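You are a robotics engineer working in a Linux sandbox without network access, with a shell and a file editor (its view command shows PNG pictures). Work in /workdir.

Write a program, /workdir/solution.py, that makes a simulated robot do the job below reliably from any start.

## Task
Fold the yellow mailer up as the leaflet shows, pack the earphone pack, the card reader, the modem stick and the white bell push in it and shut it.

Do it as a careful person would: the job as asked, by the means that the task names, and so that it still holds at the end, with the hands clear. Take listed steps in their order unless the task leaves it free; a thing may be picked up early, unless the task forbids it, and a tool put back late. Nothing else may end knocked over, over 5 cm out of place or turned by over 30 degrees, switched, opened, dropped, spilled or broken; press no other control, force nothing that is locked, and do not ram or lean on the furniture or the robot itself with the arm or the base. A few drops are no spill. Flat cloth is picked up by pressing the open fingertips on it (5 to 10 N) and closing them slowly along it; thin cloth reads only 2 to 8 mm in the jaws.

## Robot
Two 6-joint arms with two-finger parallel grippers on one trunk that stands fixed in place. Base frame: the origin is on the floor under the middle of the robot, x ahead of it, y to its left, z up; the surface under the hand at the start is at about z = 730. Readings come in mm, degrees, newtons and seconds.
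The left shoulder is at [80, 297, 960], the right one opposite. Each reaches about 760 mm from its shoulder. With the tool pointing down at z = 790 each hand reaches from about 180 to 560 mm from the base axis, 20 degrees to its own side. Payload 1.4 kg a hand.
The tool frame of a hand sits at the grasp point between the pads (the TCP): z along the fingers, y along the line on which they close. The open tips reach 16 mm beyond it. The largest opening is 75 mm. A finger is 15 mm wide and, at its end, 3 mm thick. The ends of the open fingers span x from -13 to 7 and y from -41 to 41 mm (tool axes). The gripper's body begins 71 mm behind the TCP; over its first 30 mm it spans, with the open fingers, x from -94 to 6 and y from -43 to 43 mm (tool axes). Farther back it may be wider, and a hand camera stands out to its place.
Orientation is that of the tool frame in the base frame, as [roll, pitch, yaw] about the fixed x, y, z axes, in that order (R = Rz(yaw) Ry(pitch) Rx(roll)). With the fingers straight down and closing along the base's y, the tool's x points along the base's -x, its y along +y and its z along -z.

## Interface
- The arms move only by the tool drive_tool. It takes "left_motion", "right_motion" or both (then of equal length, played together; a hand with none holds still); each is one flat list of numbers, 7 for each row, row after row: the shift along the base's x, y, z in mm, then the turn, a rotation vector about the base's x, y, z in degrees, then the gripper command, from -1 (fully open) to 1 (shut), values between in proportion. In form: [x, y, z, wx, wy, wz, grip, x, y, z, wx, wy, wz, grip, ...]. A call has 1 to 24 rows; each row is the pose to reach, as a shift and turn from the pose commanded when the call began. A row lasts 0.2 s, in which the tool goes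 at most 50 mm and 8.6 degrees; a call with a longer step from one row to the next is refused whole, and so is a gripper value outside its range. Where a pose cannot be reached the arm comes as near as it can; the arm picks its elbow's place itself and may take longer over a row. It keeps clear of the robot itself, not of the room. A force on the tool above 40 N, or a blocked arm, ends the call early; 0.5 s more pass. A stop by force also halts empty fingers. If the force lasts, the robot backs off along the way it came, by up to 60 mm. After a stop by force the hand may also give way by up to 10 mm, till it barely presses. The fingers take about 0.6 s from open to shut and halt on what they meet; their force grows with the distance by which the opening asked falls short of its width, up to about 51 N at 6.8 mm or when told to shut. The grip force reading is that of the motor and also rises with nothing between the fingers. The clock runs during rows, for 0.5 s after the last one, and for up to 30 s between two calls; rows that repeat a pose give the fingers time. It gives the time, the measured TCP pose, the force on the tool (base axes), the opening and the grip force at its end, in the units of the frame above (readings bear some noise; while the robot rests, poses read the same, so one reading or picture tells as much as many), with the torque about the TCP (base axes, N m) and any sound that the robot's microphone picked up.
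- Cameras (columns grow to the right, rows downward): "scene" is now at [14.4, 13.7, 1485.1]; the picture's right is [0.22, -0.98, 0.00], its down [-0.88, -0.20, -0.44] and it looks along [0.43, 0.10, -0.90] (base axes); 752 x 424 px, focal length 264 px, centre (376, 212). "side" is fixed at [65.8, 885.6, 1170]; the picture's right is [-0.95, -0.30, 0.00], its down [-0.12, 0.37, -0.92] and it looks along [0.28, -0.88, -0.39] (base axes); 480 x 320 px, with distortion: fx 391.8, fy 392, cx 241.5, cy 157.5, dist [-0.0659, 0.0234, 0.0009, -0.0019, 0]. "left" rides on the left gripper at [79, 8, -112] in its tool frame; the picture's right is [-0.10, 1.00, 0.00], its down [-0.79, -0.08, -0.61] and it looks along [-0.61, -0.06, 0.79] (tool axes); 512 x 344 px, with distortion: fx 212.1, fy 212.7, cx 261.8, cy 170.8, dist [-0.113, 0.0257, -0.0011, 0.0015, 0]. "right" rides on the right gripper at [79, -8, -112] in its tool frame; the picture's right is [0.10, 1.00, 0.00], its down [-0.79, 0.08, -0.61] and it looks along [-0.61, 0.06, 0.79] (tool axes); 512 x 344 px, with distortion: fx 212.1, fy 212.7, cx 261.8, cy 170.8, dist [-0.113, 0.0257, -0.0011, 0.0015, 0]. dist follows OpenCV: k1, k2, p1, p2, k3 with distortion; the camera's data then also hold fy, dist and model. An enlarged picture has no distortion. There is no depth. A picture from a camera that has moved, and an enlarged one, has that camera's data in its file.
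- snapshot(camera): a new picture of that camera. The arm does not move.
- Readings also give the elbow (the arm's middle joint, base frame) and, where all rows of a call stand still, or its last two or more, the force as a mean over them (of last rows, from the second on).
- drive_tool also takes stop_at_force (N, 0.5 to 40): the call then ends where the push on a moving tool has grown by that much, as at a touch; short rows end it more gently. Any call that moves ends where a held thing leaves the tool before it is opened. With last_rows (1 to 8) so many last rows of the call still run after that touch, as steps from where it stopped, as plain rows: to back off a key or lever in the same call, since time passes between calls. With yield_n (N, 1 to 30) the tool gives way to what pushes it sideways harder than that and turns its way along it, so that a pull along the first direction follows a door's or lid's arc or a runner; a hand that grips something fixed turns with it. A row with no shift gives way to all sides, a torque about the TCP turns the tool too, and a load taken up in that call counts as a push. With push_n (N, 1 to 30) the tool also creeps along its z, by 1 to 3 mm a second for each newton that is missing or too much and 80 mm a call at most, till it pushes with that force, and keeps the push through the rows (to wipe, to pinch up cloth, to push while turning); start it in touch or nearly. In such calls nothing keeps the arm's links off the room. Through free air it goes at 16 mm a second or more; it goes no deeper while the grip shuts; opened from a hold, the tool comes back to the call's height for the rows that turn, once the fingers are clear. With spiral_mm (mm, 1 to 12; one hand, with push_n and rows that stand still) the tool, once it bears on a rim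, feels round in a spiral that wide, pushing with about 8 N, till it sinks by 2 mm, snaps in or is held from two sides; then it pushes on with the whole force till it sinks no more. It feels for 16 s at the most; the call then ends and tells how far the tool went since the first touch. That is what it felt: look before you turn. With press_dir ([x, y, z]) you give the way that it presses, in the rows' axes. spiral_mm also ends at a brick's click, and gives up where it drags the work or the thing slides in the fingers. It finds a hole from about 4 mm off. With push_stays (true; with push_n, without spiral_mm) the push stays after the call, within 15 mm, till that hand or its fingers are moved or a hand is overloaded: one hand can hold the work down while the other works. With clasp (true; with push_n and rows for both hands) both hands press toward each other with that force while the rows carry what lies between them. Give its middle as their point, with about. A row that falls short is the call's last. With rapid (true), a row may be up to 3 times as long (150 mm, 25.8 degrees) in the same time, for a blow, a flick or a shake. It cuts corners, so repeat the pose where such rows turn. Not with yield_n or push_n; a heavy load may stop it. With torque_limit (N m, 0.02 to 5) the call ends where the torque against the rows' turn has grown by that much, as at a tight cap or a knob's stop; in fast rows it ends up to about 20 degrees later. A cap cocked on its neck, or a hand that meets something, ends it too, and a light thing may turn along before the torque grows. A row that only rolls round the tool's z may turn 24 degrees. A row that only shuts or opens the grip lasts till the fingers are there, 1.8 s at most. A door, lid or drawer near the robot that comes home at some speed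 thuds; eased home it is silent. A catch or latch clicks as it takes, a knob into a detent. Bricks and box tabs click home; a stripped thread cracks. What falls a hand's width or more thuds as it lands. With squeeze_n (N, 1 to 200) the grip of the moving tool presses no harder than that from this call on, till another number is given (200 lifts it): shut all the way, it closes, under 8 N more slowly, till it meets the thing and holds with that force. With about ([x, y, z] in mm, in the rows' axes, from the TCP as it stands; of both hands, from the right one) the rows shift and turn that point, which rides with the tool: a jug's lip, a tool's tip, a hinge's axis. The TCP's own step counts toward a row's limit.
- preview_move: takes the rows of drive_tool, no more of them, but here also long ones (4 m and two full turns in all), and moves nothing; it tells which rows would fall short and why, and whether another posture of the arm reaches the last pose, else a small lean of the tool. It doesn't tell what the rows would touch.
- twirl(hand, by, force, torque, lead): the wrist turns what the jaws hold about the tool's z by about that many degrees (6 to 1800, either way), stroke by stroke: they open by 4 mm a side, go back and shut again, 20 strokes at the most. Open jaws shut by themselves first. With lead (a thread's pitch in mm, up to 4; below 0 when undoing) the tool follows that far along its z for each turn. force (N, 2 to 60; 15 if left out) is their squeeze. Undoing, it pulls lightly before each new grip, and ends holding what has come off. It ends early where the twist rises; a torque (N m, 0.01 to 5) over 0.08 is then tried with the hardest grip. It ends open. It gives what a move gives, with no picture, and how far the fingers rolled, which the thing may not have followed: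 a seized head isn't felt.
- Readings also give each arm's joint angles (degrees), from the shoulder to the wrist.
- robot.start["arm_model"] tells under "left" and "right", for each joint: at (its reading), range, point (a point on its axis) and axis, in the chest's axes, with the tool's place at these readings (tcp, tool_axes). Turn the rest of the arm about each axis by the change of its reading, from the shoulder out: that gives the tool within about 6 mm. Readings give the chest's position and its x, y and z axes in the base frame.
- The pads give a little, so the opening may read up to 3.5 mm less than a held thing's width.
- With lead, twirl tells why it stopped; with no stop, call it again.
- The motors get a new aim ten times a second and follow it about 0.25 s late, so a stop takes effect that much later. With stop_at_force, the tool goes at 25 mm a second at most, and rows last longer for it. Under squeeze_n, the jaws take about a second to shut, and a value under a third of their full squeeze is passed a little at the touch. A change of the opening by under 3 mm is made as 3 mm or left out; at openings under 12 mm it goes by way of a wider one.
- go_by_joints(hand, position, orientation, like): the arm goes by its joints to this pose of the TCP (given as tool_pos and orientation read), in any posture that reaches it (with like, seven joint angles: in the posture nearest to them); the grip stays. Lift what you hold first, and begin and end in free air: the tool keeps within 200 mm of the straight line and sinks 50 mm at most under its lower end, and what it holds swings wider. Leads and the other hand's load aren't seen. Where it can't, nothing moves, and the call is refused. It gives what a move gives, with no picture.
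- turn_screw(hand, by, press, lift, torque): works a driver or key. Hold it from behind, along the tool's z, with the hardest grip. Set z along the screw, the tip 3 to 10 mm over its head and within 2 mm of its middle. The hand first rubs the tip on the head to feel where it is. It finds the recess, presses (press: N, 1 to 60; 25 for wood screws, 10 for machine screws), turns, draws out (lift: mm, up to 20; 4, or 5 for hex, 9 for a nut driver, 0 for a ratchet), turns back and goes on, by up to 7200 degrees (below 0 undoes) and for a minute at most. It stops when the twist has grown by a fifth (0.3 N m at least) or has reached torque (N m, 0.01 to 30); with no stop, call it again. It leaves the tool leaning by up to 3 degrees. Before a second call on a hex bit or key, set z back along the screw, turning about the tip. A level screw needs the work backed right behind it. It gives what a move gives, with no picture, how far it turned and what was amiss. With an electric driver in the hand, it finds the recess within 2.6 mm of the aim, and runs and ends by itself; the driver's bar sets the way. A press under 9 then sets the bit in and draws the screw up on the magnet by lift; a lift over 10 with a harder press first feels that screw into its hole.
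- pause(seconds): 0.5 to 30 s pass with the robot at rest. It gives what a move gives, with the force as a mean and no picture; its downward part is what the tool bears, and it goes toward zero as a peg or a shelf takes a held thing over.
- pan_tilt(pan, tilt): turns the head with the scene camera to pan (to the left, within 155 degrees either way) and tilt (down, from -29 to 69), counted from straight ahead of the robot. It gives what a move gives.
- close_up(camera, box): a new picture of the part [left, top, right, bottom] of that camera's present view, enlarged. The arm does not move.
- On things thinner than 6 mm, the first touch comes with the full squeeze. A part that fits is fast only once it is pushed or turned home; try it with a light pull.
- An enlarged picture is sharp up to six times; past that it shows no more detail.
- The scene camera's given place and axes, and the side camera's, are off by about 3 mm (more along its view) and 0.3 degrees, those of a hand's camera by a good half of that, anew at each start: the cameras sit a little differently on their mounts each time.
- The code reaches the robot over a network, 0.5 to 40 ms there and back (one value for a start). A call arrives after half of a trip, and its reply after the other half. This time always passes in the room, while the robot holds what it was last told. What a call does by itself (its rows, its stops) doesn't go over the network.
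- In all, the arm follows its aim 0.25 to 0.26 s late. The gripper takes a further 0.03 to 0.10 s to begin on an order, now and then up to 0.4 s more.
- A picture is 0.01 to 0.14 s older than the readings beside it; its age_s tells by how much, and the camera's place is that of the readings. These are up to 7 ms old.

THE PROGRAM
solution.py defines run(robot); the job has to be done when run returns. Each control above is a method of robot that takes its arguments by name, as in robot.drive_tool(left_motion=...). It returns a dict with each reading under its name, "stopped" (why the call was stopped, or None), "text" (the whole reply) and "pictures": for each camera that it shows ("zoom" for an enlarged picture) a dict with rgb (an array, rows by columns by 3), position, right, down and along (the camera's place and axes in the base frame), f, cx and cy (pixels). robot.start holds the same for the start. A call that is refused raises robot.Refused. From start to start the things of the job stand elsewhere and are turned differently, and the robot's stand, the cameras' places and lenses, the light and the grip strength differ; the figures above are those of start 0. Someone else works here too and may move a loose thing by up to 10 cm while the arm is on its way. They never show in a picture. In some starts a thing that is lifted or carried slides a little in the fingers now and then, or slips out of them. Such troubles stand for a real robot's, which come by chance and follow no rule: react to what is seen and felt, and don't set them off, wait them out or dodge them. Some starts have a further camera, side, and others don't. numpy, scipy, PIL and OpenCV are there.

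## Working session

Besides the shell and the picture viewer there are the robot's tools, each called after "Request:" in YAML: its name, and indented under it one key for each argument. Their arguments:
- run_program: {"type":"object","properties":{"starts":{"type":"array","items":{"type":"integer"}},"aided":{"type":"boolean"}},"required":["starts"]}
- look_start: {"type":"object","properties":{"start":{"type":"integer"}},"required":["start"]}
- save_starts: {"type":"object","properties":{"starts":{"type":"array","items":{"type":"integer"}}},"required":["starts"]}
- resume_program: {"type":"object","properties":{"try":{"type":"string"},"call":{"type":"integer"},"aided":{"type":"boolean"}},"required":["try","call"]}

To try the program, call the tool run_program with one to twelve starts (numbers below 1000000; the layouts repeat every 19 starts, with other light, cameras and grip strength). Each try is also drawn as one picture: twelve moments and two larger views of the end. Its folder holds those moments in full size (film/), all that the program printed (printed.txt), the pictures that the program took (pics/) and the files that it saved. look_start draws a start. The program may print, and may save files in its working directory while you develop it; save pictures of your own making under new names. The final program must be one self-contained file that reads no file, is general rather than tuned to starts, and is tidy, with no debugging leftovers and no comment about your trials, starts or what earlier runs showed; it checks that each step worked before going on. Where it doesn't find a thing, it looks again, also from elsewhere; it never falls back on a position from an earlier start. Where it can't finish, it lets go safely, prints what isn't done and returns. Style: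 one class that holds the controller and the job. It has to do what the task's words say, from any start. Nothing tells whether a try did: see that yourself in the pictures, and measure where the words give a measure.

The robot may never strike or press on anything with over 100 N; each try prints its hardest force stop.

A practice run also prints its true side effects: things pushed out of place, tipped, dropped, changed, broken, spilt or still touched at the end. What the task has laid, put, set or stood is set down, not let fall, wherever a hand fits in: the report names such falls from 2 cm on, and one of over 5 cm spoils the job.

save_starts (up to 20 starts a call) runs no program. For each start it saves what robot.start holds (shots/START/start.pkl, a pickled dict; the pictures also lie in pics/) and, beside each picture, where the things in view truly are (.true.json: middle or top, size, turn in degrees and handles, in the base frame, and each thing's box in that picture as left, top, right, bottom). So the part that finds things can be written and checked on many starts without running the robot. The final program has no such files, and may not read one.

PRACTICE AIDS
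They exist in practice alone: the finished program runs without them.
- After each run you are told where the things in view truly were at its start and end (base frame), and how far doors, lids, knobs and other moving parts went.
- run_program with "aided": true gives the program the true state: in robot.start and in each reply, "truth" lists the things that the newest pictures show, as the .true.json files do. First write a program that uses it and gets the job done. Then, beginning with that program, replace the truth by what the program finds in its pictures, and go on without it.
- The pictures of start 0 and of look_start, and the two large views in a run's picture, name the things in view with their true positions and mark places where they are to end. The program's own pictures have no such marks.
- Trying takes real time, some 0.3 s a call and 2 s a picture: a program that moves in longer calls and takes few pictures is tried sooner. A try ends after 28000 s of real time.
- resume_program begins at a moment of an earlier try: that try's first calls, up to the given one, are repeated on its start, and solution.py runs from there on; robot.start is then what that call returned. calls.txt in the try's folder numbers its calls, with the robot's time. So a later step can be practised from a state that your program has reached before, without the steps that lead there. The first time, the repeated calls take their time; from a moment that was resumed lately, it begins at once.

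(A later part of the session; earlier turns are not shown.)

Request:
run_program:
  starts: [38,45,47,48,50,51,53,54,56,43]
  aided: true

```text
start 38: the program ran to its end; ended at 703 s after 464 calls; force stops 0; side effects: none; picture: runs/070_start38/film.png
truly, at the start (base frame, mm): yellow mailer middle [350.0, 102.0, 731.0], turned -114.0 degrees; earphone pack middle [523.0, -226.0, 738.0], turned -79.0 degrees; yellow mailer inside top [354.0, 100.0, 733.0], turned -114.0 degrees; card reader middle [410.0, -378.0, 738.0], turned -115.0 degrees; modem stick middle [354.0, 401.0, 738.0], turned -94.0 degrees; white bell push middle [247.0, 320.0, 739.0], turned 32.0 degrees; yellow mailer left front ear middle [317.0, 251.0, 731.0], turned to -0.0 degrees (shut 90.0, open 0.0); yellow mailer left wall top middle [418.0, 252.0, 731.0], turned to 0.0 degrees (shut 90.0, open 0.0); yellow mailer left outer wall middle [403.0, 220.0, 731.0], turned to 0.0 degrees (shut 90.0, open 0.0); yellow mailer left inner wall middle [432.0, 283.0, 731.0], turned to 0.0 degrees (shut 90.0, open 0.0); yellow mailer front wall middle [266.0, 139.0, 731.0], turned to 0.0 degrees (shut 90.0, open 0.0); yellow mailer left back ear middle [484.0, 176.0, 731.0], turned to 0.0 degrees (shut 90.0, open 0.0); yellow mailer back wall middle [435.0, 64.0, 731.0], turned to -0.0 degrees (shut 90.0, open 0.0); yellow mailer left lid wing middle [565.0, 127.0, 731.0], turned to 0.0 degrees (shut 90.0, open 0.0); yellow mailer right front ear middle [217.0, 27.0, 731.0], turned to -0.0 degrees (shut 90.0, open 0.0); yellow mailer right outer wall middle [297.0, -17.0, 731.0], turned to 0.0 degrees (shut 90.0, open 0.0)
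truly, at the end (base frame, mm): yellow mailer middle [414.0, -6.0, 731.0], turned -90.0 degrees; earphone pack middle [409.0, -47.0, 741.0], turned -91.0 degrees; yellow mailer inside top [418.0, -6.0, 733.0], turned -90.0 degrees; card reader middle [407.0, 28.0, 741.0], turned -89.0 degrees; modem stick middle [450.0, 37.0, 741.0], turned 92.0 degrees; white bell push middle [457.0, -58.0, 742.0], turned -93.0 degrees; yellow mailer right wall top middle [414.0, -101.0, 795.0], turned to 88.0 degrees (shut 90.0, open 0.0); yellow mailer right front ear middle [380.0, -101.0, 762.0], turned to 89.5 degrees (shut 90.0, open 0.0); yellow mailer right outer wall middle [414.0, -105.0, 763.0], turned to 89.6 degrees (shut 90.0, open 0.0); yellow mailer left wall top middle [414.0, 89.0, 795.0], turned to 88.7 degrees (shut 90.0, open 0.0); yellow mailer right inner wall middle [414.0, -98.0, 764.0], turned to 91.3 degrees (shut 90.0, open 0.0); yellow mailer left front ear middle [380.0, 89.0, 762.0], turned to 89.5 degrees (shut 90.0, open 0.0); yellow mailer right lid wing middle [415.0, -91.0, 769.0], turned to 95.4 degrees (shut 90.0, open 0.0); yellow mailer left outer wall middle [414.0, 92.0, 763.0], turned to 89.6 degrees (shut 90.0, open 0.0); yellow mailer right back ear middle [448.0, -101.0, 761.0], turned to 89.6 degrees (shut 90.0, open 0.0); yellow mailer left inner wall middle [414.0, 85.0, 764.0], turned to 90.6 degrees (shut 90.0, open 0.0)
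truly, parts that move: yellow mailer left front ear turns from 90 (shut) to 0 (open) degrees: -0 at the start, -7.7 to 163.2 on the way, 89.5 at the end; yellow mailer left wall top turns from 90 (shut) to 0 (open) degrees: 0 at the start, -0.2 to 89.8 on the way, 88.7 at the end; yellow mailer left outer wall turns from 90 (shut) to 0 (open) degrees: 0 at the start, -0.1 to 90.6 on the way, 89.6 at the end; yellow mailer left inner wall turns from 90 (shut) to 0 (open) degrees: 0 at the start, 0 to 110.3 on the way, 90.6 at the end; yellow mailer front wall turns from 90 (shut) to 0 (open) degrees: 0 at the start, 0 to 138.5 on the way, 89.2 at the end; yellow mailer left back ear turns from 90 (shut) to 0 (open) degrees: 0 at the start, -1.1 to 150 on the way, 89.6 at the end; yellow mailer back wall turns from 90 (shut) to 0 (open) degrees: -0 at the start, -0 to 91.2 on the way, 91.2 at the end; yellow mailer left lid wing turns from 90 (shut) to 0 (open) degrees: 0 at the start, -0.2 to 162.9 on the way, 95.4 at the end

start 45: the program ran to its end; ended at 905 s after 621 calls; force stops 0; side effects: none; picture: runs/070_start45/film.png
truly, at the start (base frame, mm): yellow mailer middle [236.0, -48.0, 731.0], turned -115.0 degrees; earphone pack middle [321.0, -312.0, 738.0], turned -74.0 degrees; yellow mailer inside top [240.0, -50.0, 733.0], turned -115.0 degrees; card reader middle [200.0, -342.0, 738.0], turned -95.0 degrees; modem stick middle [410.0, 236.0, 738.0], turned 118.0 degrees; white bell push middle [465.0, 358.0, 739.0], turned 92.0 degrees; yellow mailer left inner wall middle [319.0, 133.0, 731.0], turned to 0.0 degrees (shut 90.0, open 0.0); yellow mailer left wall top middle [305.0, 102.0, 731.0], turned to 0.0 degrees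 (shut 90.0, open 0.0); yellow mailer left outer wall middle [290.0, 70.0, 731.0], turned to 0.0 degrees (shut 90.0, open 0.0); yellow mailer left back ear middle [371.0, 25.0, 731.0], turned to 0.0 degrees (shut 90.0, open 0.0); yellow mailer left front ear middle [204.0, 101.0, 731.0], turned to -0.0 degrees (shut 90.0, open 0.0); yellow mailer right back ear middle [269.0, -197.0, 731.0], turned to 0.0 degrees (shut 90.0, open 0.0); yellow mailer back wall middle [321.0, -87.0, 731.0], turned to -0.0 degrees (shut 90.0, open 0.0); yellow mailer right lid wing middle [359.0, -225.0, 731.0], turned to 0.0 degrees (shut 90.0, open 0.0); yellow mailer right outer wall middle [182.0, -166.0, 731.0], turned to 0.0 degrees (shut 90.0, open 0.0); yellow mailer left lid wing middle [451.0, -25.0, 731.0], turned to 0.0 degrees (shut 90.0, open 0.0)
truly, at the end (base frame, mm): yellow mailer middle [308.0, 99.0, 815.0], turned -111.0 degrees; earphone pack middle [399.0, -391.0, 738.0], turned 89.0 degrees; yellow mailer inside top [307.0, 99.0, 811.0], turned -111.0 degrees; card reader middle [200.0, -342.0, 738.0], turned -95.0 degrees; modem stick middle [318.0, 367.0, 738.0], turned 91.0 degrees; white bell push middle [465.0, 358.0, 739.0], turned 92.0 degrees; yellow mailer left outer wall middle [371.0, 201.0, 806.0], turned to 51.0 degrees (shut 90.0, open 0.0); yellow mailer left wall top middle [403.0, 210.0, 796.0], turned to 43.7 degrees (shut 90.0, open 0.0); yellow mailer left front ear middle [384.0, 172.0, 839.0], turned to 88.7 degrees (shut 90.0, open 0.0); yellow mailer left back ear middle [358.0, 182.0, 770.0], turned to 88.6 degrees (shut 90.0, open 0.0); yellow mailer left inner wall middle [404.0, 177.0, 792.0], turned to 65.4 degrees (shut 90.0,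 open 0.0); yellow mailer left lid wing middle [437.0, 167.0, 732.0], turned to 0.2 degrees (shut 90.0, open 0.0); yellow mailer front wall middle [356.0, 80.0, 865.0], turned to 82.7 degrees (shut 90.0, open 0.0); yellow mailer back wall middle [314.0, 96.0, 745.0], turned to 86.3 degrees (shut 90.0, open 0.0); yellow mailer right wall top middle [302.0, -49.0, 797.0], turned to 38.3 degrees (shut 90.0, open 0.0); yellow mailer right inner wall middle [328.0, -29.0, 790.0], turned to 64.3 degrees (shut 90.0, open 0.0)
truly, parts that move: yellow mailer left inner wall turns from 90 (shut) to 0 (open) degrees: 0 at the start, 0 to 111.3 on the way, 65.4 at the end; yellow mailer left wall top turns from 90 (shut) to 0 (open) degrees: 0 at the start, -0.2 to 85.4 on the way, 43.7 at the end; yellow mailer left outer wall turns from 90 (shut) to 0 (open) degrees: 0 at the start, -0.3 to 90.6 on the way, 51 at the end; yellow mailer left back ear turns from 90 (shut) to 0 (open) degrees: 0 at the start, -0.3 to 153.2 on the way, 88.6 at the end; yellow mailer left front ear turns from 90 (shut) to 0 (open) degrees: -0 at the start, -7.1 to 157.8 on the way, 88.7 at the end; yellow mailer right back ear turns from 90 (shut) to 0 (open) degrees: 0 at the start, -0.3 to 159.9 on the way, 94.1 at the end; yellow mailer back wall turns from 90 (shut) to 0 (open) degrees: -0 at the start, -0 to 91.5 on the way, 86.3 at the end; yellow mailer right lid wing turns from 90 (shut) to 0 (open) degrees: 0 at the start, 0 to 2.1 on the way, 1.2 at the end

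start 47: the program ran to its end; ended at 787 s after 526 calls; force stops 0; side effects: none; picture: runs/070_start47/film.png
truly, at the start (base frame, mm): yellow mailer middle [321.0, 44.0, 731.0], turned -105.0 degrees; earphone pack middle [381.0, -282.0, 738.0], turned -31.0 degrees; yellow mailer inside top [325.0, 43.0, 733.0], turned -105.0 degrees; card reader middle [554.0, -252.0, 738.0], turned 88.0 degrees; modem stick middle [501.0, 260.0, 738.0], turned -19.0 degrees; white bell push middle [260.0, 365.0, 739.0], turned 4.0 degrees; yellow mailer right wall top middle [278.0, -115.0, 731.0], turned to 0.0 degrees (shut 90.0, open 0.0); yellow mailer right outer wall middle [287.0, -81.0, 731.0], turned to 0.0 degrees (shut 90.0, open 0.0); yellow mailer right inner wall middle [269.0, -148.0, 731.0], turned to 0.0 degrees (shut 90.0, open 0.0); yellow mailer right back ear middle [377.0, -98.0, 731.0], turned to 0.0 degrees (shut 90.0, open 0.0); yellow mailer left front ear middle [265.0, 186.0, 731.0], turned to -0.0 degrees (shut 90.0, open 0.0); yellow mailer left outer wall middle [355.0, 169.0, 731.0], turned to 0.0 degrees (shut 90.0, open 0.0); yellow mailer left wall top middle [364.0, 203.0, 731.0], turned to 0.0 degrees (shut 90.0, open 0.0); yellow mailer right front ear middle [200.0, -50.0, 731.0], turned to -0.0 degrees (shut 90.0, open 0.0); yellow mailer front wall middle [232.0, 68.0, 731.0], turned to 0.0 degrees (shut 90.0, open 0.0); yellow mailer left inner wall middle [373.0, 236.0, 731.0], turned to 0.0 degrees (shut 90.0, open 0.0)
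truly, at the end (base frame, mm): yellow mailer middle [412.0, 2.0, 731.0], turned -89.0 degrees; earphone pack middle [408.0, -42.0, 741.0], turned 94.0 degrees; yellow mailer inside top [416.0, 2.0, 733.0], turned -89.0 degrees; card reader middle [408.0, 39.0, 741.0], turned 91.0 degrees; modem stick middle [454.0, 45.0, 741.0], turned -83.0 degrees; white bell push middle [458.0, -44.0, 742.0], turned -89.0 degrees; yellow mailer left wall top middle [410.0, 97.0, 795.0], turned to 88.1 degrees (shut 90.0, open 0.0); yellow mailer left front ear middle [376.0, 96.0, 762.0], turned to 89.5 degrees (shut 90.0, open 0.0); yellow mailer right wall top middle [414.0, -93.0, 794.0], turned to 91.7 degrees (shut 90.0, open 0.0); yellow mailer left outer wall middle [410.0, 101.0, 763.0], turned to 89.6 degrees (shut 90.0, open 0.0); yellow mailer right front ear middle [380.0, -94.0, 762.0], turned to 89.5 degrees (shut 90.0, open 0.0); yellow mailer left inner wall middle [410.0, 93.0, 764.0], turned to 91.2 degrees (shut 90.0, open 0.0); yellow mailer right outer wall middle [414.0, -97.0, 763.0], turned to 89.6 degrees (shut 90.0, open 0.0); yellow mailer left lid wing middle [410.0, 87.0, 769.0], turned to 95.3 degrees (shut 90.0, open 0.0); yellow mailer right inner wall middle [414.0, -89.0, 763.0], turned to 87.7 degrees (shut 90.0, open 0.0); yellow mailer left back ear middle [443.0, 98.0, 761.0], turned to 89.6 degrees (shut 90.0, open 0.0)
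truly, parts that move: yellow mailer right wall top turns from 90 (shut) to 0 (open) degrees: 0 at the start, -0.2 to 92.4 on the way, 91.7 at the end; yellow mailer right outer wall turns from 90 (shut) to 0 (open) degrees: 0 at the start, 0 to 90.5 on the way, 89.6 at the end; yellow mailer right inner wall turns from 90 (shut) to 0 (open) degrees: 0 at the start, 0 to 99.8 on the way, 87.7 at the end; yellow mailer right back ear turns from 90 (shut) to 0 (open) degrees: 0 at the start, -3.4 to 160 on the way, 89.5 at the end; yellow mailer left front ear turns from 90 (shut) to 0 (open) degrees: -0 at the start, -6.1 to 157.5 on the way, 89.5 at the end; yellow mailer left outer wall turns from 90 (shut) to 0 (open) degrees: 0 at the start, -0.2 to 90.6 on the way, 89.6 at the end; yellow mailer left wall top turns from 90 (shut) to 0 (open) degrees: 0 at the start, -0.2 to 89.8 on the way, 88.1 at the end; yellow mailer right front ear turns from 90 (shut) to 0 (open) degrees: -0 at the start, -6.1 to 159.9 on the way, 89.5 at the end

start 48: the program ran to its end; ended at 716 s after 484 calls; force stops 0; side effects: none; picture: runs/070_start48/film.png
truly, at the start (base frame, mm): yellow mailer middle [386.0, -26.0, 731.0], turned -85.0 degrees; earphone pack middle [257.0, -233.0, 738.0], turned 135.0 degrees; yellow mailer inside top [390.0, -26.0, 733.0], turned -85.0 degrees; card reader middle [569.0, -214.0, 738.0], turned -40.0 degrees; modem stick middle [561.0, 332.0, 738.0], turned 136.0 degrees; white bell push middle [293.0, 274.0, 739.0], turned 153.0 degrees; yellow mailer right front ear middle [306.0, -156.0, 731.0], turned to -0.0 degrees (shut 90.0, open 0.0); yellow mailer left front ear middle [284.0, 88.0, 731.0],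 turned to -0.0 degrees (shut 90.0, open 0.0); yellow mailer left inner wall middle [369.0, 172.0, 731.0], turned to 0.0 degrees (shut 90.0, open 0.0); yellow mailer right outer wall middle [398.0, -156.0, 731.0], turned to 0.0 degrees (shut 90.0, open 0.0); yellow mailer left wall top middle [372.0, 138.0, 731.0], turned to 0.0 degrees (shut 90.0, open 0.0); yellow mailer front wall middle [294.0, -34.0, 731.0], turned to 0.0 degrees (shut 90.0, open 0.0); yellow mailer left outer wall middle [375.0, 103.0, 731.0], turned to 0.0 degrees (shut 90.0, open 0.0); yellow mailer right wall top middle [401.0, -190.0, 731.0], turned to 0.0 degrees (shut 90.0, open 0.0); yellow mailer right inner wall middle [404.0, -225.0, 731.0], turned to 0.0 degrees (shut 90.0, open 0.0); yellow mailer right back ear middle [488.0, -140.0, 731.0], turned to 0.0 degrees (shut 90.0, open 0.0)
truly, at the end (base frame, mm): yellow mailer middle [417.0, 4.0, 731.0], turned -89.0 degrees; earphone pack middle [412.0, -38.0, 741.0], turned -89.0 degrees; yellow mailer inside top [421.0, 4.0, 733.0], turned -89.0 degrees; card reader middle [410.0, 39.0, 741.0], turned 90.0 degrees; modem stick middle [452.0, 53.0, 741.0], turned 97.0 degrees; white bell push middle [459.0, -41.0, 742.0], turned 87.0 degrees; yellow mailer left wall top middle [416.0, 99.0, 795.0], turned to 88.5 degrees (shut 90.0, open 0.0); yellow mailer left front ear middle [381.0, 98.0, 762.0], turned to 89.5 degrees (shut 90.0, open 0.0); yellow mailer right wall top middle [419.0, -91.0, 795.0], turned to 90.2 degrees (shut 90.0, open 0.0); yellow mailer right front ear middle [384.0, -92.0, 762.0], turned to 89.5 degrees (shut 90.0, open 0.0); yellow mailer left outer wall middle [416.0, 102.0, 763.0], turned to 89.6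 degrees (shut 90.0, open 0.0); yellow mailer right outer wall middle [419.0, -95.0, 763.0], turned to 89.6 degrees (shut 90.0, open 0.0); yellow mailer left inner wall middle [416.0, 95.0, 764.0], turned to 90.8 degrees (shut 90.0, open 0.0); yellow mailer left lid wing middle [416.0, 89.0, 769.0], turned to 94.7 degrees (shut 90.0, open 0.0); yellow mailer right inner wall middle [419.0, -88.0, 763.0], turned to 89.2 degrees (shut 90.0, open 0.0); yellow mailer right lid wing middle [419.0, -81.0, 769.0], turned to 95.8 degrees (shut 90.0, open 0.0)
truly, parts that move: yellow mailer right front ear turns from 90 (shut) to 0 (open) degrees: -0 at the start, -6.9 to 161.5 on the way, 89.5 at the end; yellow mailer left front ear turns from 90 (shut) to 0 (open) degrees: -0 at the start, -6.9 to 157.4 on the way, 89.5 at the end; yellow mailer left inner wall turns from 90 (shut) to 0 (open) degrees: 0 at the start, 0 to 108.3 on the way, 90.8 at the end; yellow mailer right outer wall turns from 90 (shut) to 0 (open) degrees: 0 at the start, 0 to 90.5 on the way, 89.6 at the end; yellow mailer left wall top turns from 90 (shut) to 0 (open) degrees: 0 at the start, -0.2 to 89.7 on the way, 88.5 at the end; yellow mailer front wall turns from 90 (shut) to 0 (open) degrees: 0 at the start, 0 to 138.1 on the way, 89.2 at the end; yellow mailer left outer wall turns from 90 (shut) to 0 (open) degrees: 0 at the start, -0.2 to 90.6 on the way, 89.6 at the end; yellow mailer right wall top turns from 90 (shut) to 0 (open) degrees: 0 at the start, -0.2 to 90.9 on the way, 90.2 at the end

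start 50: the program ran to its end; ended at 859 s after 578 calls; force stops 0; side effects: none; picture: runs/070_start50/film.png
truly, at the start (base frame, mm): yellow mailer middle [413.0, 63.0, 731.0], turned -72.0 degrees; earphone pack middle [655.0, -254.0, 738.0], turned -98.0 degrees; yellow mailer inside top [416.0, 64.0, 733.0], turned -72.0 degrees; card reader middle [517.0, -279.0, 738.0], turned -123.0 degrees; modem stick middle [415.0, 426.0, 738.0], turned -120.0 degrees; white bell push middle [542.0, 350.0, 739.0], turned 95.0 degrees; yellow mailer right front ear middle [364.0, -82.0, 731.0], turned to -0.0 degrees (shut 90.0, open 0.0); yellow mailer left front ear middle [287.0, 150.0, 731.0], turned to -0.0 degrees (shut 90.0, open 0.0); yellow mailer left outer wall middle [372.0, 186.0, 731.0], turned to 0.0 degrees (shut 90.0, open 0.0); yellow mailer front wall middle [325.0, 34.0, 731.0], turned to 0.0 degrees (shut 90.0, open 0.0); yellow mailer left wall top middle [361.0, 219.0, 731.0], turned to 0.0 degrees (shut 90.0, open 0.0); yellow mailer right outer wall middle [453.0, -61.0, 731.0], turned to 0.0 degrees (shut 90.0, open 0.0); yellow mailer left inner wall middle [351.0, 252.0, 731.0], turned to 0.0 degrees (shut 90.0, open 0.0); yellow mailer right wall top middle [464.0, -94.0, 731.0], turned to 0.0 degrees (shut 90.0, open 0.0); yellow mailer right inner wall middle [475.0, -127.0, 731.0], turned to 0.0 degrees (shut 90.0, open 0.0); yellow mailer left back ear middle [462.0, 207.0, 731.0], turned to 0.0 degrees (shut 90.0, open 0.0)
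truly, at the end (base frame, mm): yellow mailer middle [431.0, -8.0, 731.0], turned -98.0 degrees; earphone pack middle [419.0, -57.0, 741.0], turned -98.0 degrees; yellow mailer inside top [435.0, -9.0, 733.0], turned -98.0 degrees; card reader middle [426.0, 24.0, 741.0], turned -97.0 degrees; modem stick middle [474.0, 30.0, 741.0], turned 86.0 degrees; white bell push middle [461.0, -59.0, 742.0], turned 82.0 degrees; yellow mailer right wall top middle [418.0, -102.0, 794.0], turned to 90.9 degrees (shut 90.0, open 0.0); yellow mailer right front ear middle [384.0, -98.0, 762.0], turned to 89.5 degrees (shut 90.0, open 0.0); yellow mailer right outer wall middle [417.0, -106.0, 763.0], turned to 89.6 degrees (shut 90.0, open 0.0); yellow mailer right lid wing middle [416.0, -91.0, 781.0], turned to 96.9 degrees (shut 90.0, open 0.0); yellow mailer right inner wall middle [418.0, -99.0, 763.0], turned to 88.4 degrees (shut 90.0, open 0.0); yellow mailer left front ear middle [411.0, 91.0, 762.0], turned to 89.5 degrees (shut 90.0, open 0.0); yellow mailer left wall top middle [444.0, 86.0, 795.0], turned to 88.9 degrees (shut 90.0, open 0.0); yellow mailer right back ear middle [451.0, -107.0, 761.0], turned to 89.6 degrees (shut 90.0, open 0.0); yellow mailer left outer wall middle [445.0, 89.0, 763.0], turned to 89.6 degrees (shut 90.0, open 0.0); yellow mailer left lid wing middle [440.0, 76.0, 781.0], turned to 95.5 degrees (shut 90.0, open 0.0)
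truly, parts that move: yellow mailer right front ear turns from 90 (shut) to 0 (open) degrees: -0 at the start, -5.7 to 160.2 on the way, 89.5 at the end; yellow mailer left front ear turns from 90 (shut) to 0 (open) degrees: -0 at the start, -5.7 to 160.4 on the way, 89.5 at the end; yellow mailer left outer wall turns from 90 (shut) to 0 (open) degrees: 0 at the start, -0.1 to 90.7 on the way, 89.6 at the end; yellow mailer front wall turns from 90 (shut) to 0 (open) degrees: 0 at the start, 0 to 137.6 on the way, 90.2 at the end; yellow mailer left wall top turns from 90 (shut) to 0 (open) degrees: 0 at the start, -0.2 to 89.7 on the way, 88.9 at the end; yellow mailer right outer wall turns from 90 (shut) to 0 (open) degrees: 0 at the start, -0.1 to 90.5 on the way, 89.6 at the end; yellow mailer left inner wall turns from 90 (shut) to 0 (open) degrees: 0 at the start, 0 to 111 on the way, 90.4 at the end; yellow mailer right wall top turns from 90 (shut) to 0 (open) degrees: 0 at the start, -0.2 to 92.1 on the way, 90.9 at the end

start 51: the program ran to its end; ended at 860 s after 546 calls; force stops 1, the hardest at 40 N; side effects: none; picture: runs/070_start51/film.png
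truly, at the start (base frame, mm): yellow mailer middle [453.0, -25.0, 731.0], turned -63.0 degrees; earphone pack middle [639.0, -378.0, 738.0], turned -67.0 degrees; yellow mailer inside top [457.0, -23.0, 733.0], turned -63.0 degrees; card reader middle [541.0, -305.0, 738.0], turned 97.0 degrees; modem stick middle [498.0, 336.0, 738.0], turned 15.0 degrees; white bell push middle [698.0, 233.0, 739.0], turned 11.0 degrees; yellow mailer left inner wall middle [364.0, 153.0, 731.0], turned to 0.0 degrees (shut 90.0, open 0.0); yellow mailer left wall top middle [379.0, 123.0, 731.0], turned to 0.0 degrees (shut 90.0, open 0.0); yellow mailer left outer wall middle [395.0, 92.0, 731.0], turned to 0.0 degrees (shut 90.0, open 0.0); yellow mailer left back ear middle [480.0, 126.0, 731.0], turned to 0.0 degrees (shut 90.0, open 0.0); yellow mailer left front ear middle [316.0, 44.0, 731.0], turned to -0.0 degrees (shut 90.0, open 0.0); yellow mailer left lid wing middle [570.0, 157.0, 731.0], turned to 0.0 degrees (shut 90.0, open 0.0); yellow mailer front wall middle [370.0, -66.0, 731.0], turned to 0.0 degrees (shut 90.0, open 0.0); yellow mailer right front ear middle [426.0, -175.0, 731.0], turned to -0.0 degrees (shut 90.0, open 0.0); yellow mailer back wall middle [537.0, 17.0, 731.0], turned to -0.0 degrees (shut 90.0, open 0.0); yellow mailer right outer wall middle [511.0, -141.0, 731.0], turned to 0.0 degrees (shut 90.0, open 0.0)
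truly, at the end (base frame, mm): yellow mailer middle [413.0, 5.0, 731.0], turned -89.0 degrees; earphone pack middle [406.0, -34.0, 741.0], turned -87.0 degrees; yellow mailer inside top [417.0, 5.0, 733.0], turned -89.0 degrees; card reader middle [408.0, 43.0, 741.0], turned 91.0 degrees; modem stick middle [451.0, 52.0, 741.0], turned -90.0 degrees; white bell push middle [452.0, -39.0, 742.0], turned -83.0 degrees; yellow mailer left wall top middle [411.0, 101.0, 795.0], turned to 89.0 degrees (shut 90.0, open 0.0); yellow mailer left front ear middle [377.0, 100.0, 762.0], turned to 89.5 degrees (shut 90.0, open 0.0); yellow mailer right wall top middle [414.0, -90.0, 794.0], turned to 91.7 degrees (shut 90.0, open 0.0); yellow mailer right front ear middle [380.0, -90.0, 762.0], turned to 89.5 degrees (shut 90.0, open 0.0); yellow mailer left outer wall middle [411.0, 104.0, 763.0], turned to 89.6 degrees (shut 90.0, open 0.0); yellow mailer right outer wall middle [414.0, -93.0, 763.0], turned to 89.6 degrees (shut 90.0, open 0.0); yellow mailer left inner wall middle [411.0, 97.0, 764.0], turned to 90.3 degrees (shut 90.0, open 0.0); yellow mailer left lid wing middle [412.0, 90.0, 769.0], turned to 95.5 degrees (shut 90.0, open 0.0); yellow mailer right inner wall middle [414.0, -86.0, 763.0], turned to 87.6 degrees (shut 90.0, open 0.0); yellow mailer right lid wing middle [414.0, -80.0, 769.0], turned to 94.0 degrees (shut 90.0, open 0.0)
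truly, parts that move: yellow mailer left inner wall turns from 90 (shut) to 0 (open) degrees: 0 at the start, 0 to 111 on the way, 90.3 at the end; yellow mailer left wall top turns from 90 (shut) to 0 (open) degrees: 0 at the start, -0.2 to 90.2 on the way, 89 at the end; yellow mailer left outer wall turns from 90 (shut) to 0 (open) degrees: 0 at the start, -0.4 to 90.5 on the way, 89.6 at the end; yellow mailer left back ear turns from 90 (shut) to 0 (open) degrees: 0 at the start, -1.1 to 150.1 on the way, 89.6 at the end; yellow mailer left front ear turns from 90 (shut) to 0 (open) degrees: -0 at the start, -5.3 to 157.8 on the way, 89.5 at the end; yellow mailer left lid wing turns from 90 (shut) to 0 (open) degrees: 0 at the start, -0.4 to 164.4 on the way, 95.5 at the end; yellow mailer front wall turns from 90 (shut) to 0 (open) degrees: 0 at the start, 0 to 137.4 on the way, 89.3 at the end; yellow mailer right front ear turns from 90 (shut) to 0 (open) degrees: -0 at the start, -5.3 to 163.7 on the way, 89.5 at the end

start 53: the program ran to its end; ended at 781 s after 528 calls; force stops 0; side effects: none; picture: runs/070_start53/film.png
truly, at the start (base frame, mm): yellow mailer middle [385.0, -77.0, 731.0], turned -83.0 degrees; earphone pack middle [651.0, -327.0, 738.0], turned 88.0 degrees; yellow mailer inside top [389.0, -77.0, 733.0], turned -83.0 degrees; card reader middle [579.0, -275.0, 738.0], turned 69.0 degrees; modem stick middle [676.0, 110.0, 738.0], turned 34.0 degrees; white bell push middle [494.0, 168.0, 739.0], turned 43.0 degrees; yellow mailer right front ear middle [308.0, -209.0, 731.0], turned to -0.0 degrees (shut 90.0, open 0.0); yellow mailer right wall top middle [404.0, -241.0, 731.0], turned to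 0.0 degrees (shut 90.0, open 0.0); yellow mailer right outer wall middle [400.0, -206.0, 731.0], turned to 0.0 degrees (shut 90.0, open 0.0); yellow mailer right inner wall middle [408.0, -275.0, 731.0], turned to 0.0 degrees (shut 90.0, open 0.0); yellow mailer front wall middle [293.0, -88.0, 731.0], turned to 0.0 degrees (shut 90.0, open 0.0); yellow mailer right back ear middle [490.0, -188.0, 731.0], turned to 0.0 degrees (shut 90.0, open 0.0); yellow mailer back wall middle [478.0, -67.0, 731.0], turned to -0.0 degrees (shut 90.0, open 0.0); yellow mailer right lid wing middle [582.0, -166.0, 731.0], turned to 0.0 degrees (shut 90.0, open 0.0); yellow mailer left front ear middle [280.0, 34.0, 731.0], turned to -0.0 degrees (shut 90.0, open 0.0); yellow mailer left outer wall middle [370.0, 52.0, 731.0], turned to 0.0 degrees (shut 90.0, open 0.0)
truly, at the end (base frame, mm): yellow mailer middle [427.0, -24.0, 731.0], turned -96.0 degrees; earphone pack middle [416.0, -71.0, 741.0], turned 84.0 degrees; yellow mailer inside top [431.0, -24.0, 733.0], turned -96.0 degrees; card reader middle [422.0, 10.0, 741.0], turned 82.0 degrees; modem stick middle [466.0, 14.0, 741.0], turned -95.0 degrees; white bell push middle [461.0, -75.0, 742.0], turned -93.0 degrees; yellow mailer right wall top middle [417.0, -118.0, 795.0], turned to 89.8 degrees (shut 90.0, open 0.0); yellow mailer right front ear middle [383.0, -115.0, 762.0], turned to 89.5 degrees (shut 90.0, open 0.0); yellow mailer right outer wall middle [417.0, -122.0, 763.0], turned to 89.6 degrees (shut 90.0, open 0.0); yellow mailer right inner wall middle [418.0, -115.0, 764.0], turned to 89.5 degrees (shut 90.0, open 0.0); yellow mailer right lid wing middle [419.0, -108.0, 769.0], turned to 95.4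 degrees (shut 90.0, open 0.0); yellow mailer right back ear middle [451.0, -122.0, 761.0], turned to 89.6 degrees (shut 90.0, open 0.0); yellow mailer left front ear middle [402.0, 74.0, 762.0], turned to 89.5 degrees (shut 90.0, open 0.0); yellow mailer left wall top middle [437.0, 71.0, 795.0], turned to 87.8 degrees (shut 90.0, open 0.0); yellow mailer left outer wall middle [437.0, 74.0, 763.0], turned to 89.6 degrees (shut 90.0, open 0.0); yellow mailer left inner wall middle [436.0, 67.0, 764.0], turned to 91.6 degrees (shut 90.0, open 0.0)
truly, parts that move: yellow mailer right front ear turns from 90 (shut) to 0 (open) degrees: -0 at the start, -6.9 to 163.9 on the way, 89.5 at the end; yellow mailer right wall top turns from 90 (shut) to 0 (open) degrees: 0 at the start, -0.2 to 90.4 on the way, 89.8 at the end; yellow mailer right outer wall turns from 90 (shut) to 0 (open) degrees: 0 at the start, 0 to 90.5 on the way, 89.6 at the end; yellow mailer right inner wall turns from 90 (shut) to 0 (open) degrees: 0 at the start, 0 to 102.2 on the way, 89.5 at the end; yellow mailer front wall turns from 90 (shut) to 0 (open) degrees: 0 at the start, 0 to 138.2 on the way, 89.4 at the end; yellow mailer right back ear turns from 90 (shut) to 0 (open) degrees: 0 at the start, -0.3 to 160.6 on the way, 89.6 at the end; yellow mailer back wall turns from 90 (shut) to 0 (open) degrees: -0 at the start, -0 to 91.2 on the way, 90.8 at the end; yellow mailer right lid wing turns from 90 (shut) to 0 (open) degrees: 0 at the start, 0 to 162.2 on the way, 95.4 at the end

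start 54: the program ran to its end; ended at 7 s after 9 calls; force stops 0; side effects: none; picture: runs/070_start54/film.png
truly, at the start (base frame, mm): yellow mailer middle [379.0, 16.0, 731.0], turned -122.0 degrees; earphone pack middle [562.0, -299.0, 738.0], turned -24.0 degrees; yellow mailer inside top [382.0, 14.0, 733.0], turned -122.0 degrees; card reader middle [449.0, -277.0, 738.0], turned -105.0 degrees; modem stick middle [435.0, 344.0, 738.0], turned -156.0 degrees; white bell push middle [458.0, 445.0, 739.0], turned 154.0 degrees; yellow mailer right outer wall middle [310.0, -94.0, 731.0], turned to 0.0 degrees (shut 90.0, open 0.0); yellow mailer left front ear middle [365.0, 169.0, 731.0], turned to -0.0 degrees (shut 90.0, open 0.0); yellow mailer right wall top middle [292.0, -124.0, 731.0], turned to 0.0 degrees (shut 90.0, open 0.0); yellow mailer right back ear middle [392.0, -136.0, 731.0], turned to 0.0 degrees (shut 90.0, open 0.0); yellow mailer right inner wall middle [274.0, -153.0, 731.0], turned to 0.0 degrees (shut 90.0, open 0.0); yellow mailer right front ear middle [236.0, -39.0, 731.0], turned to -0.0 degrees (shut 90.0, open 0.0); yellow mailer left outer wall middle [447.0, 127.0, 731.0], turned to 0.0 degrees (shut 90.0, open 0.0); yellow mailer left wall top middle [465.0, 157.0, 731.0], turned to 0.0 degrees (shut 90.0, open 0.0); yellow mailer front wall middle [300.0, 65.0, 731.0], turned to 0.0 degrees (shut 90.0, open 0.0); yellow mailer left inner wall middle [483.0, 186.0, 731.0], turned to 0.0 degrees (shut 90.0, open 0.0)
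truly, at the end (base frame, mm): yellow mailer middle [379.0, 16.0, 731.0], turned -122.0 degrees; earphone pack middle [562.0, -299.0, 738.0], turned -24.0 degrees; yellow mailer inside top [382.0, 14.0, 733.0], turned -122.0 degrees; card reader middle [449.0, -277.0, 738.0], turned -105.0 degrees; modem stick middle [435.0, 344.0, 738.0], turned -156.0 degrees; white bell push middle [458.0, 445.0, 739.0], turned 154.0 degrees; yellow mailer right inner wall middle [274.0, -153.0, 731.0], turned to 0.0 degrees (shut 90.0, open 0.0); yellow mailer left front ear middle [365.0, 169.0, 731.0], turned to -0.0 degrees (shut 90.0, open 0.0); yellow mailer right wall top middle [292.0, -124.0, 731.0], turned to 0.0 degrees (shut 90.0, open 0.0); yellow mailer right back ear middle [392.0, -136.0, 731.0], turned to 0.0 degrees (shut 90.0, open 0.0); yellow mailer left inner wall middle [483.0, 186.0, 731.0], turned to 0.0 degrees (shut 90.0, open 0.0); yellow mailer right lid wing middle [478.0, -175.0, 731.0], turned to 0.0 degrees (shut 90.0, open 0.0); yellow mailer left wall top middle [465.0, 157.0, 731.0], turned to 0.0 degrees (shut 90.0, open 0.0); yellow mailer right outer wall middle [310.0, -94.0, 731.0], turned to 0.0 degrees (shut 90.0, open 0.0); yellow mailer left outer wall middle [447.0, 127.0, 731.0], turned to 0.0 degrees (shut 90.0, open 0.0); yellow mailer front wall middle [300.0, 65.0, 731.0], turned to 0.0 degrees (shut 90.0, open 0.0)
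truly, parts that move: yellow mailer right outer wall turns from 90 (shut) to 0 (open) degrees: 0 at the start, 0 to 0 on the way, 0 at the end; yellow mailer left front ear turns from 90 (shut) to 0 (open) degrees: -0 at the start, -0 to -0 on the way, -0 at the end; yellow mailer right wall top turns from 90 (shut) to 0 (open) degrees: 0 at the start, 0 to 0 on the way, 0 at the end; yellow mailer right back ear turns from 90 (shut) to 0 (open) degrees: 0 at the start, 0 to 0 on the way, 0 at the end; yellow mailer right inner wall turns from 90 (shut) to 0 (open) degrees: 0 at the start, 0 to 0 on the way, 0 at the end; yellow mailer right front ear turns from 90 (shut) to 0 (open) degrees: -0 at the start, -0 to -0 on the way, -0 at the end; yellow mailer left outer wall turns from 90 (shut) to 0 (open) degrees: 0 at the start, 0 to 0 on the way, 0 at the end; yellow mailer left wall top turns from 90 (shut) to 0 (open) degrees: 0 at the start, 0 to 0 on the way, 0 at the end

start 56: the program ran to its end; ended at 848 s after 552 calls; force stops 0; side effects: none; picture: runs/070_start56/film.png
truly, at the start (base frame, mm): yellow mailer middle [261.0, -26.0, 731.0], turned -103.0 degrees; earphone pack middle [531.0, -455.0, 738.0], turned -124.0 degrees; yellow mailer inside top [265.0, -26.0, 733.0], turned -103.0 degrees; card reader middle [540.0, -300.0, 738.0], turned 71.0 degrees; modem stick middle [444.0, 311.0, 738.0], turned 130.0 degrees; white bell push middle [278.0, 375.0, 739.0], turned -13.0 degrees; yellow mailer left outer wall middle [290.0, 101.0, 731.0], turned to 0.0 degrees (shut 90.0, open 0.0); yellow mailer left wall top middle [298.0, 135.0, 731.0], turned to 0.0 degrees (shut 90.0, open 0.0); yellow mailer left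 inner wall middle [305.0, 169.0, 731.0], turned to 0.0 degrees (shut 90.0, open 0.0); yellow mailer left back ear middle [378.0, 73.0, 731.0], turned to 0.0 degrees (shut 90.0, open 0.0); yellow mailer left front ear middle [199.0, 114.0, 731.0], turned to -0.0 degrees (shut 90.0, open 0.0); yellow mailer right back ear middle [323.0, -165.0, 731.0], turned to 0.0 degrees (shut 90.0, open 0.0); yellow mailer right outer wall middle [232.0, -152.0, 731.0], turned to 0.0 degrees (shut 90.0, open 0.0); yellow mailer back wall middle [352.0, -46.0, 731.0], turned to -0.0 degrees (shut 90.0, open 0.0); yellow mailer right wall top middle [224.0, -186.0, 731.0], turned to 0.0 degrees (shut 90.0, open 0.0); yellow mailer left lid wing middle [466.0, 40.0, 731.0], turned to 0.0 degrees (shut 90.0, open 0.0)
truly, at the end (base frame, mm): yellow mailer middle [410.0, -11.0, 731.0], turned -90.0 degrees; earphone pack middle [403.0, -54.0, 741.0], turned -90.0 degrees; yellow mailer inside top [414.0, -11.0, 733.0], turned -90.0 degrees; card reader middle [403.0, 23.0, 741.0], turned 90.0 degrees; modem stick middle [446.0, 38.0, 741.0], turned 92.0 degrees; white bell push middle [451.0, -62.0, 742.0], turned -85.0 degrees; yellow mailer right wall top middle [411.0, -106.0, 795.0], turned to 89.9 degrees (shut 90.0, open 0.0); yellow mailer right outer wall middle [411.0, -110.0, 763.0], turned to 89.6 degrees (shut 90.0, open 0.0); yellow mailer right inner wall middle [411.0, -102.0, 764.0], turned to 89.4 degrees (shut 90.0, open 0.0); yellow mailer right lid wing middle [411.0, -98.0, 769.0], turned to 91.1 degrees (shut 90.0, open 0.0); yellow mailer left wall top middle [410.0, 84.0, 795.0], turned to 89.4 degrees (shut 90.0, open 0.0); yellow mailer left front ear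 middle [375.0, 84.0, 762.0], turned to 89.5 degrees (shut 90.0, open 0.0); yellow mailer right back ear middle [444.0, -106.0, 761.0], turned to 89.6 degrees (shut 90.0, open 0.0); yellow mailer left outer wall middle [410.0, 87.0, 763.0], turned to 89.6 degrees (shut 90.0, open 0.0); yellow mailer left inner wall middle [410.0, 80.0, 764.0], turned to 90.0 degrees (shut 90.0, open 0.0); yellow mailer left lid wing middle [410.0, 73.0, 769.0], turned to 97.1 degrees (shut 90.0, open 0.0)
truly, parts that move: yellow mailer left outer wall turns from 90 (shut) to 0 (open) degrees: 0 at the start, -0.3 to 90.6 on the way, 89.6 at the end; yellow mailer left wall top turns from 90 (shut) to 0 (open) degrees: 0 at the start, -0.2 to 90.7 on the way, 89.4 at the end; yellow mailer left inner wall turns from 90 (shut) to 0 (open) degrees: 0 at the start, 0 to 111 on the way, 90 at the end; yellow mailer left back ear turns from 90 (shut) to 0 (open) degrees: 0 at the start, -1.3 to 153.2 on the way, 89.6 at the end; yellow mailer left front ear turns from 90 (shut) to 0 (open) degrees: -0 at the start, -7.6 to 156.9 on the way, 89.5 at the end; yellow mailer right back ear turns from 90 (shut) to 0 (open) degrees: 0 at the start, -2.4 to 160.5 on the way, 89.6 at the end; yellow mailer right outer wall turns from 90 (shut) to 0 (open) degrees: 0 at the start, -0.3 to 90.6 on the way, 89.6 at the end; yellow mailer back wall turns from 90 (shut) to 0 (open) degrees: -0 at the start, -0 to 91.2 on the way, 91.2 at the end

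start 43: the program ran to its end; ended at 904 s after 619 calls; force stops 1, the hardest at 40 N; side effects: none; picture: runs/070_start43/film.png
truly, at the start (base frame, mm): yellow mailer middle [239.0, -113.0, 731.0], turned -128.0 degrees; earphone pack middle [518.0, -387.0, 738.0], turned 145.0 degrees; yellow mailer inside top [242.0, -115.0, 733.0], turned -128.0 degrees; card reader middle [185.0, -451.0, 738.0], turned 27.0 degrees; modem stick middle [391.0, 305.0, 738.0], turned -120.0 degrees; white bell push middle [287.0, 239.0, 739.0], turned -66.0 degrees; yellow mailer left front ear middle [243.0, 40.0, 731.0], turned to -0.0 degrees (shut 90.0, open 0.0); yellow mailer left outer wall middle [320.0, -11.0, 731.0], turned to 0.0 degrees (shut 90.0, open 0.0); yellow mailer right lid wing middle [317.0, -314.0, 731.0], turned to 0.0 degrees (shut 90.0, open 0.0); yellow mailer left wall top middle [341.0, 17.0, 731.0], turned to 0.0 degrees (shut 90.0, open 0.0); yellow mailer right back ear middle [236.0, -266.0, 731.0], turned to 0.0 degrees (shut 90.0, open 0.0); yellow mailer back wall middle [312.0, -171.0, 731.0], turned to -0.0 degrees (shut 90.0, open 0.0); yellow mailer lid middle [384.0, -227.0, 731.0], turned to -0.0 degrees (shut 90.0, open 0.0); yellow mailer left inner wall middle [362.0, 43.0, 731.0], turned to 0.0 degrees (shut 90.0, open 0.0); yellow mailer front wall middle [166.0, -56.0, 731.0], turned to 0.0 degrees (shut 90.0, open 0.0); yellow mailer tuck flap middle [453.0, -281.0, 731.0], turned to -0.0 degrees (shut 90.0, open 0.0)
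truly, at the end (base frame, mm): yellow mailer middle [402.0, 5.0, 731.0], turned -89.0 degrees; earphone pack middle [397.0, -39.0, 741.0], turned -88.0 degrees; yellow mailer inside top [406.0, 5.0, 733.0], turned -89.0 degrees; card reader middle [397.0, 43.0, 741.0], turned 93.0 degrees; modem stick middle [442.0, 53.0, 741.0], turned 99.0 degrees; white bell push middle [444.0, -40.0, 742.0], turned -88.0 degrees; yellow mailer left wall top middle [401.0, 100.0, 795.0], turned to 87.9 degrees (shut 90.0, open 0.0); yellow mailer left front ear middle [367.0, 100.0, 762.0], turned to 89.5 degrees (shut 90.0, open 0.0); yellow mailer left outer wall middle [401.0, 104.0, 763.0], turned to 89.6 degrees (shut 90.0, open 0.0); yellow mailer right wall top middle [404.0, -90.0, 794.0], turned to 90.7 degrees (shut 90.0, open 0.0); yellow mailer left inner wall middle [401.0, 97.0, 764.0], turned to 91.4 degrees (shut 90.0, open 0.0); yellow mailer left lid wing middle [402.0, 90.0, 769.0], turned to 94.8 degrees (shut 90.0, open 0.0); yellow mailer right outer wall middle [404.0, -93.0, 763.0], turned to 89.6 degrees (shut 90.0, open 0.0); yellow mailer left back ear middle [435.0, 101.0, 761.0], turned to 89.6 degrees (shut 90.0, open 0.0); yellow mailer right inner wall middle [404.0, -86.0, 763.0], turned to 88.6 degrees (shut 90.0, open 0.0); yellow mailer right lid wing middle [404.0, -80.0, 769.0], turned to 95.5 degrees (shut 90.0, open 0.0)
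truly, parts that move: yellow mailer left front ear turns from 90 (shut) to 0 (open) degrees: -0 at the start, -6.7 to 158.8 on the way, 89.5 at the end; yellow mailer left outer wall turns from 90 (shut) to 0 (open) degrees: 0 at the start, -0.1 to 90.5 on the way, 89.6 at the end; yellow mailer right lid wing turns from 90 (shut) to 0 (open) degrees: 0 at the start, 0 to 162 on the way, 95.5 at the end; yellow mailer left wall top turns from 90 (shut) to 0 (open) degrees: 0 at the start, -0.2 to 89 on the way, 87.9 at the end; yellow mailer right back ear turns from 90 (shut) to 0 (open) degrees: 0 at the start, -3.5 to 160.6 on the way, 89.5 at the end; yellow mailer back wall turns from 90 (shut) to 0 (open) degrees: -0 at the start, -0.1 to 91.2 on the way, 91.2 at the end; yellow mailer lid turns from 90 (shut) to 0 (open) degrees: -0 at the start, -4.5 to 91 on the way, 91 at the end; yellow mailer left inner wall turns from 90 (shut) to 0 (open) degrees: 0 at the start, 0 to 109.8 on the way, 91.4 at the end
```

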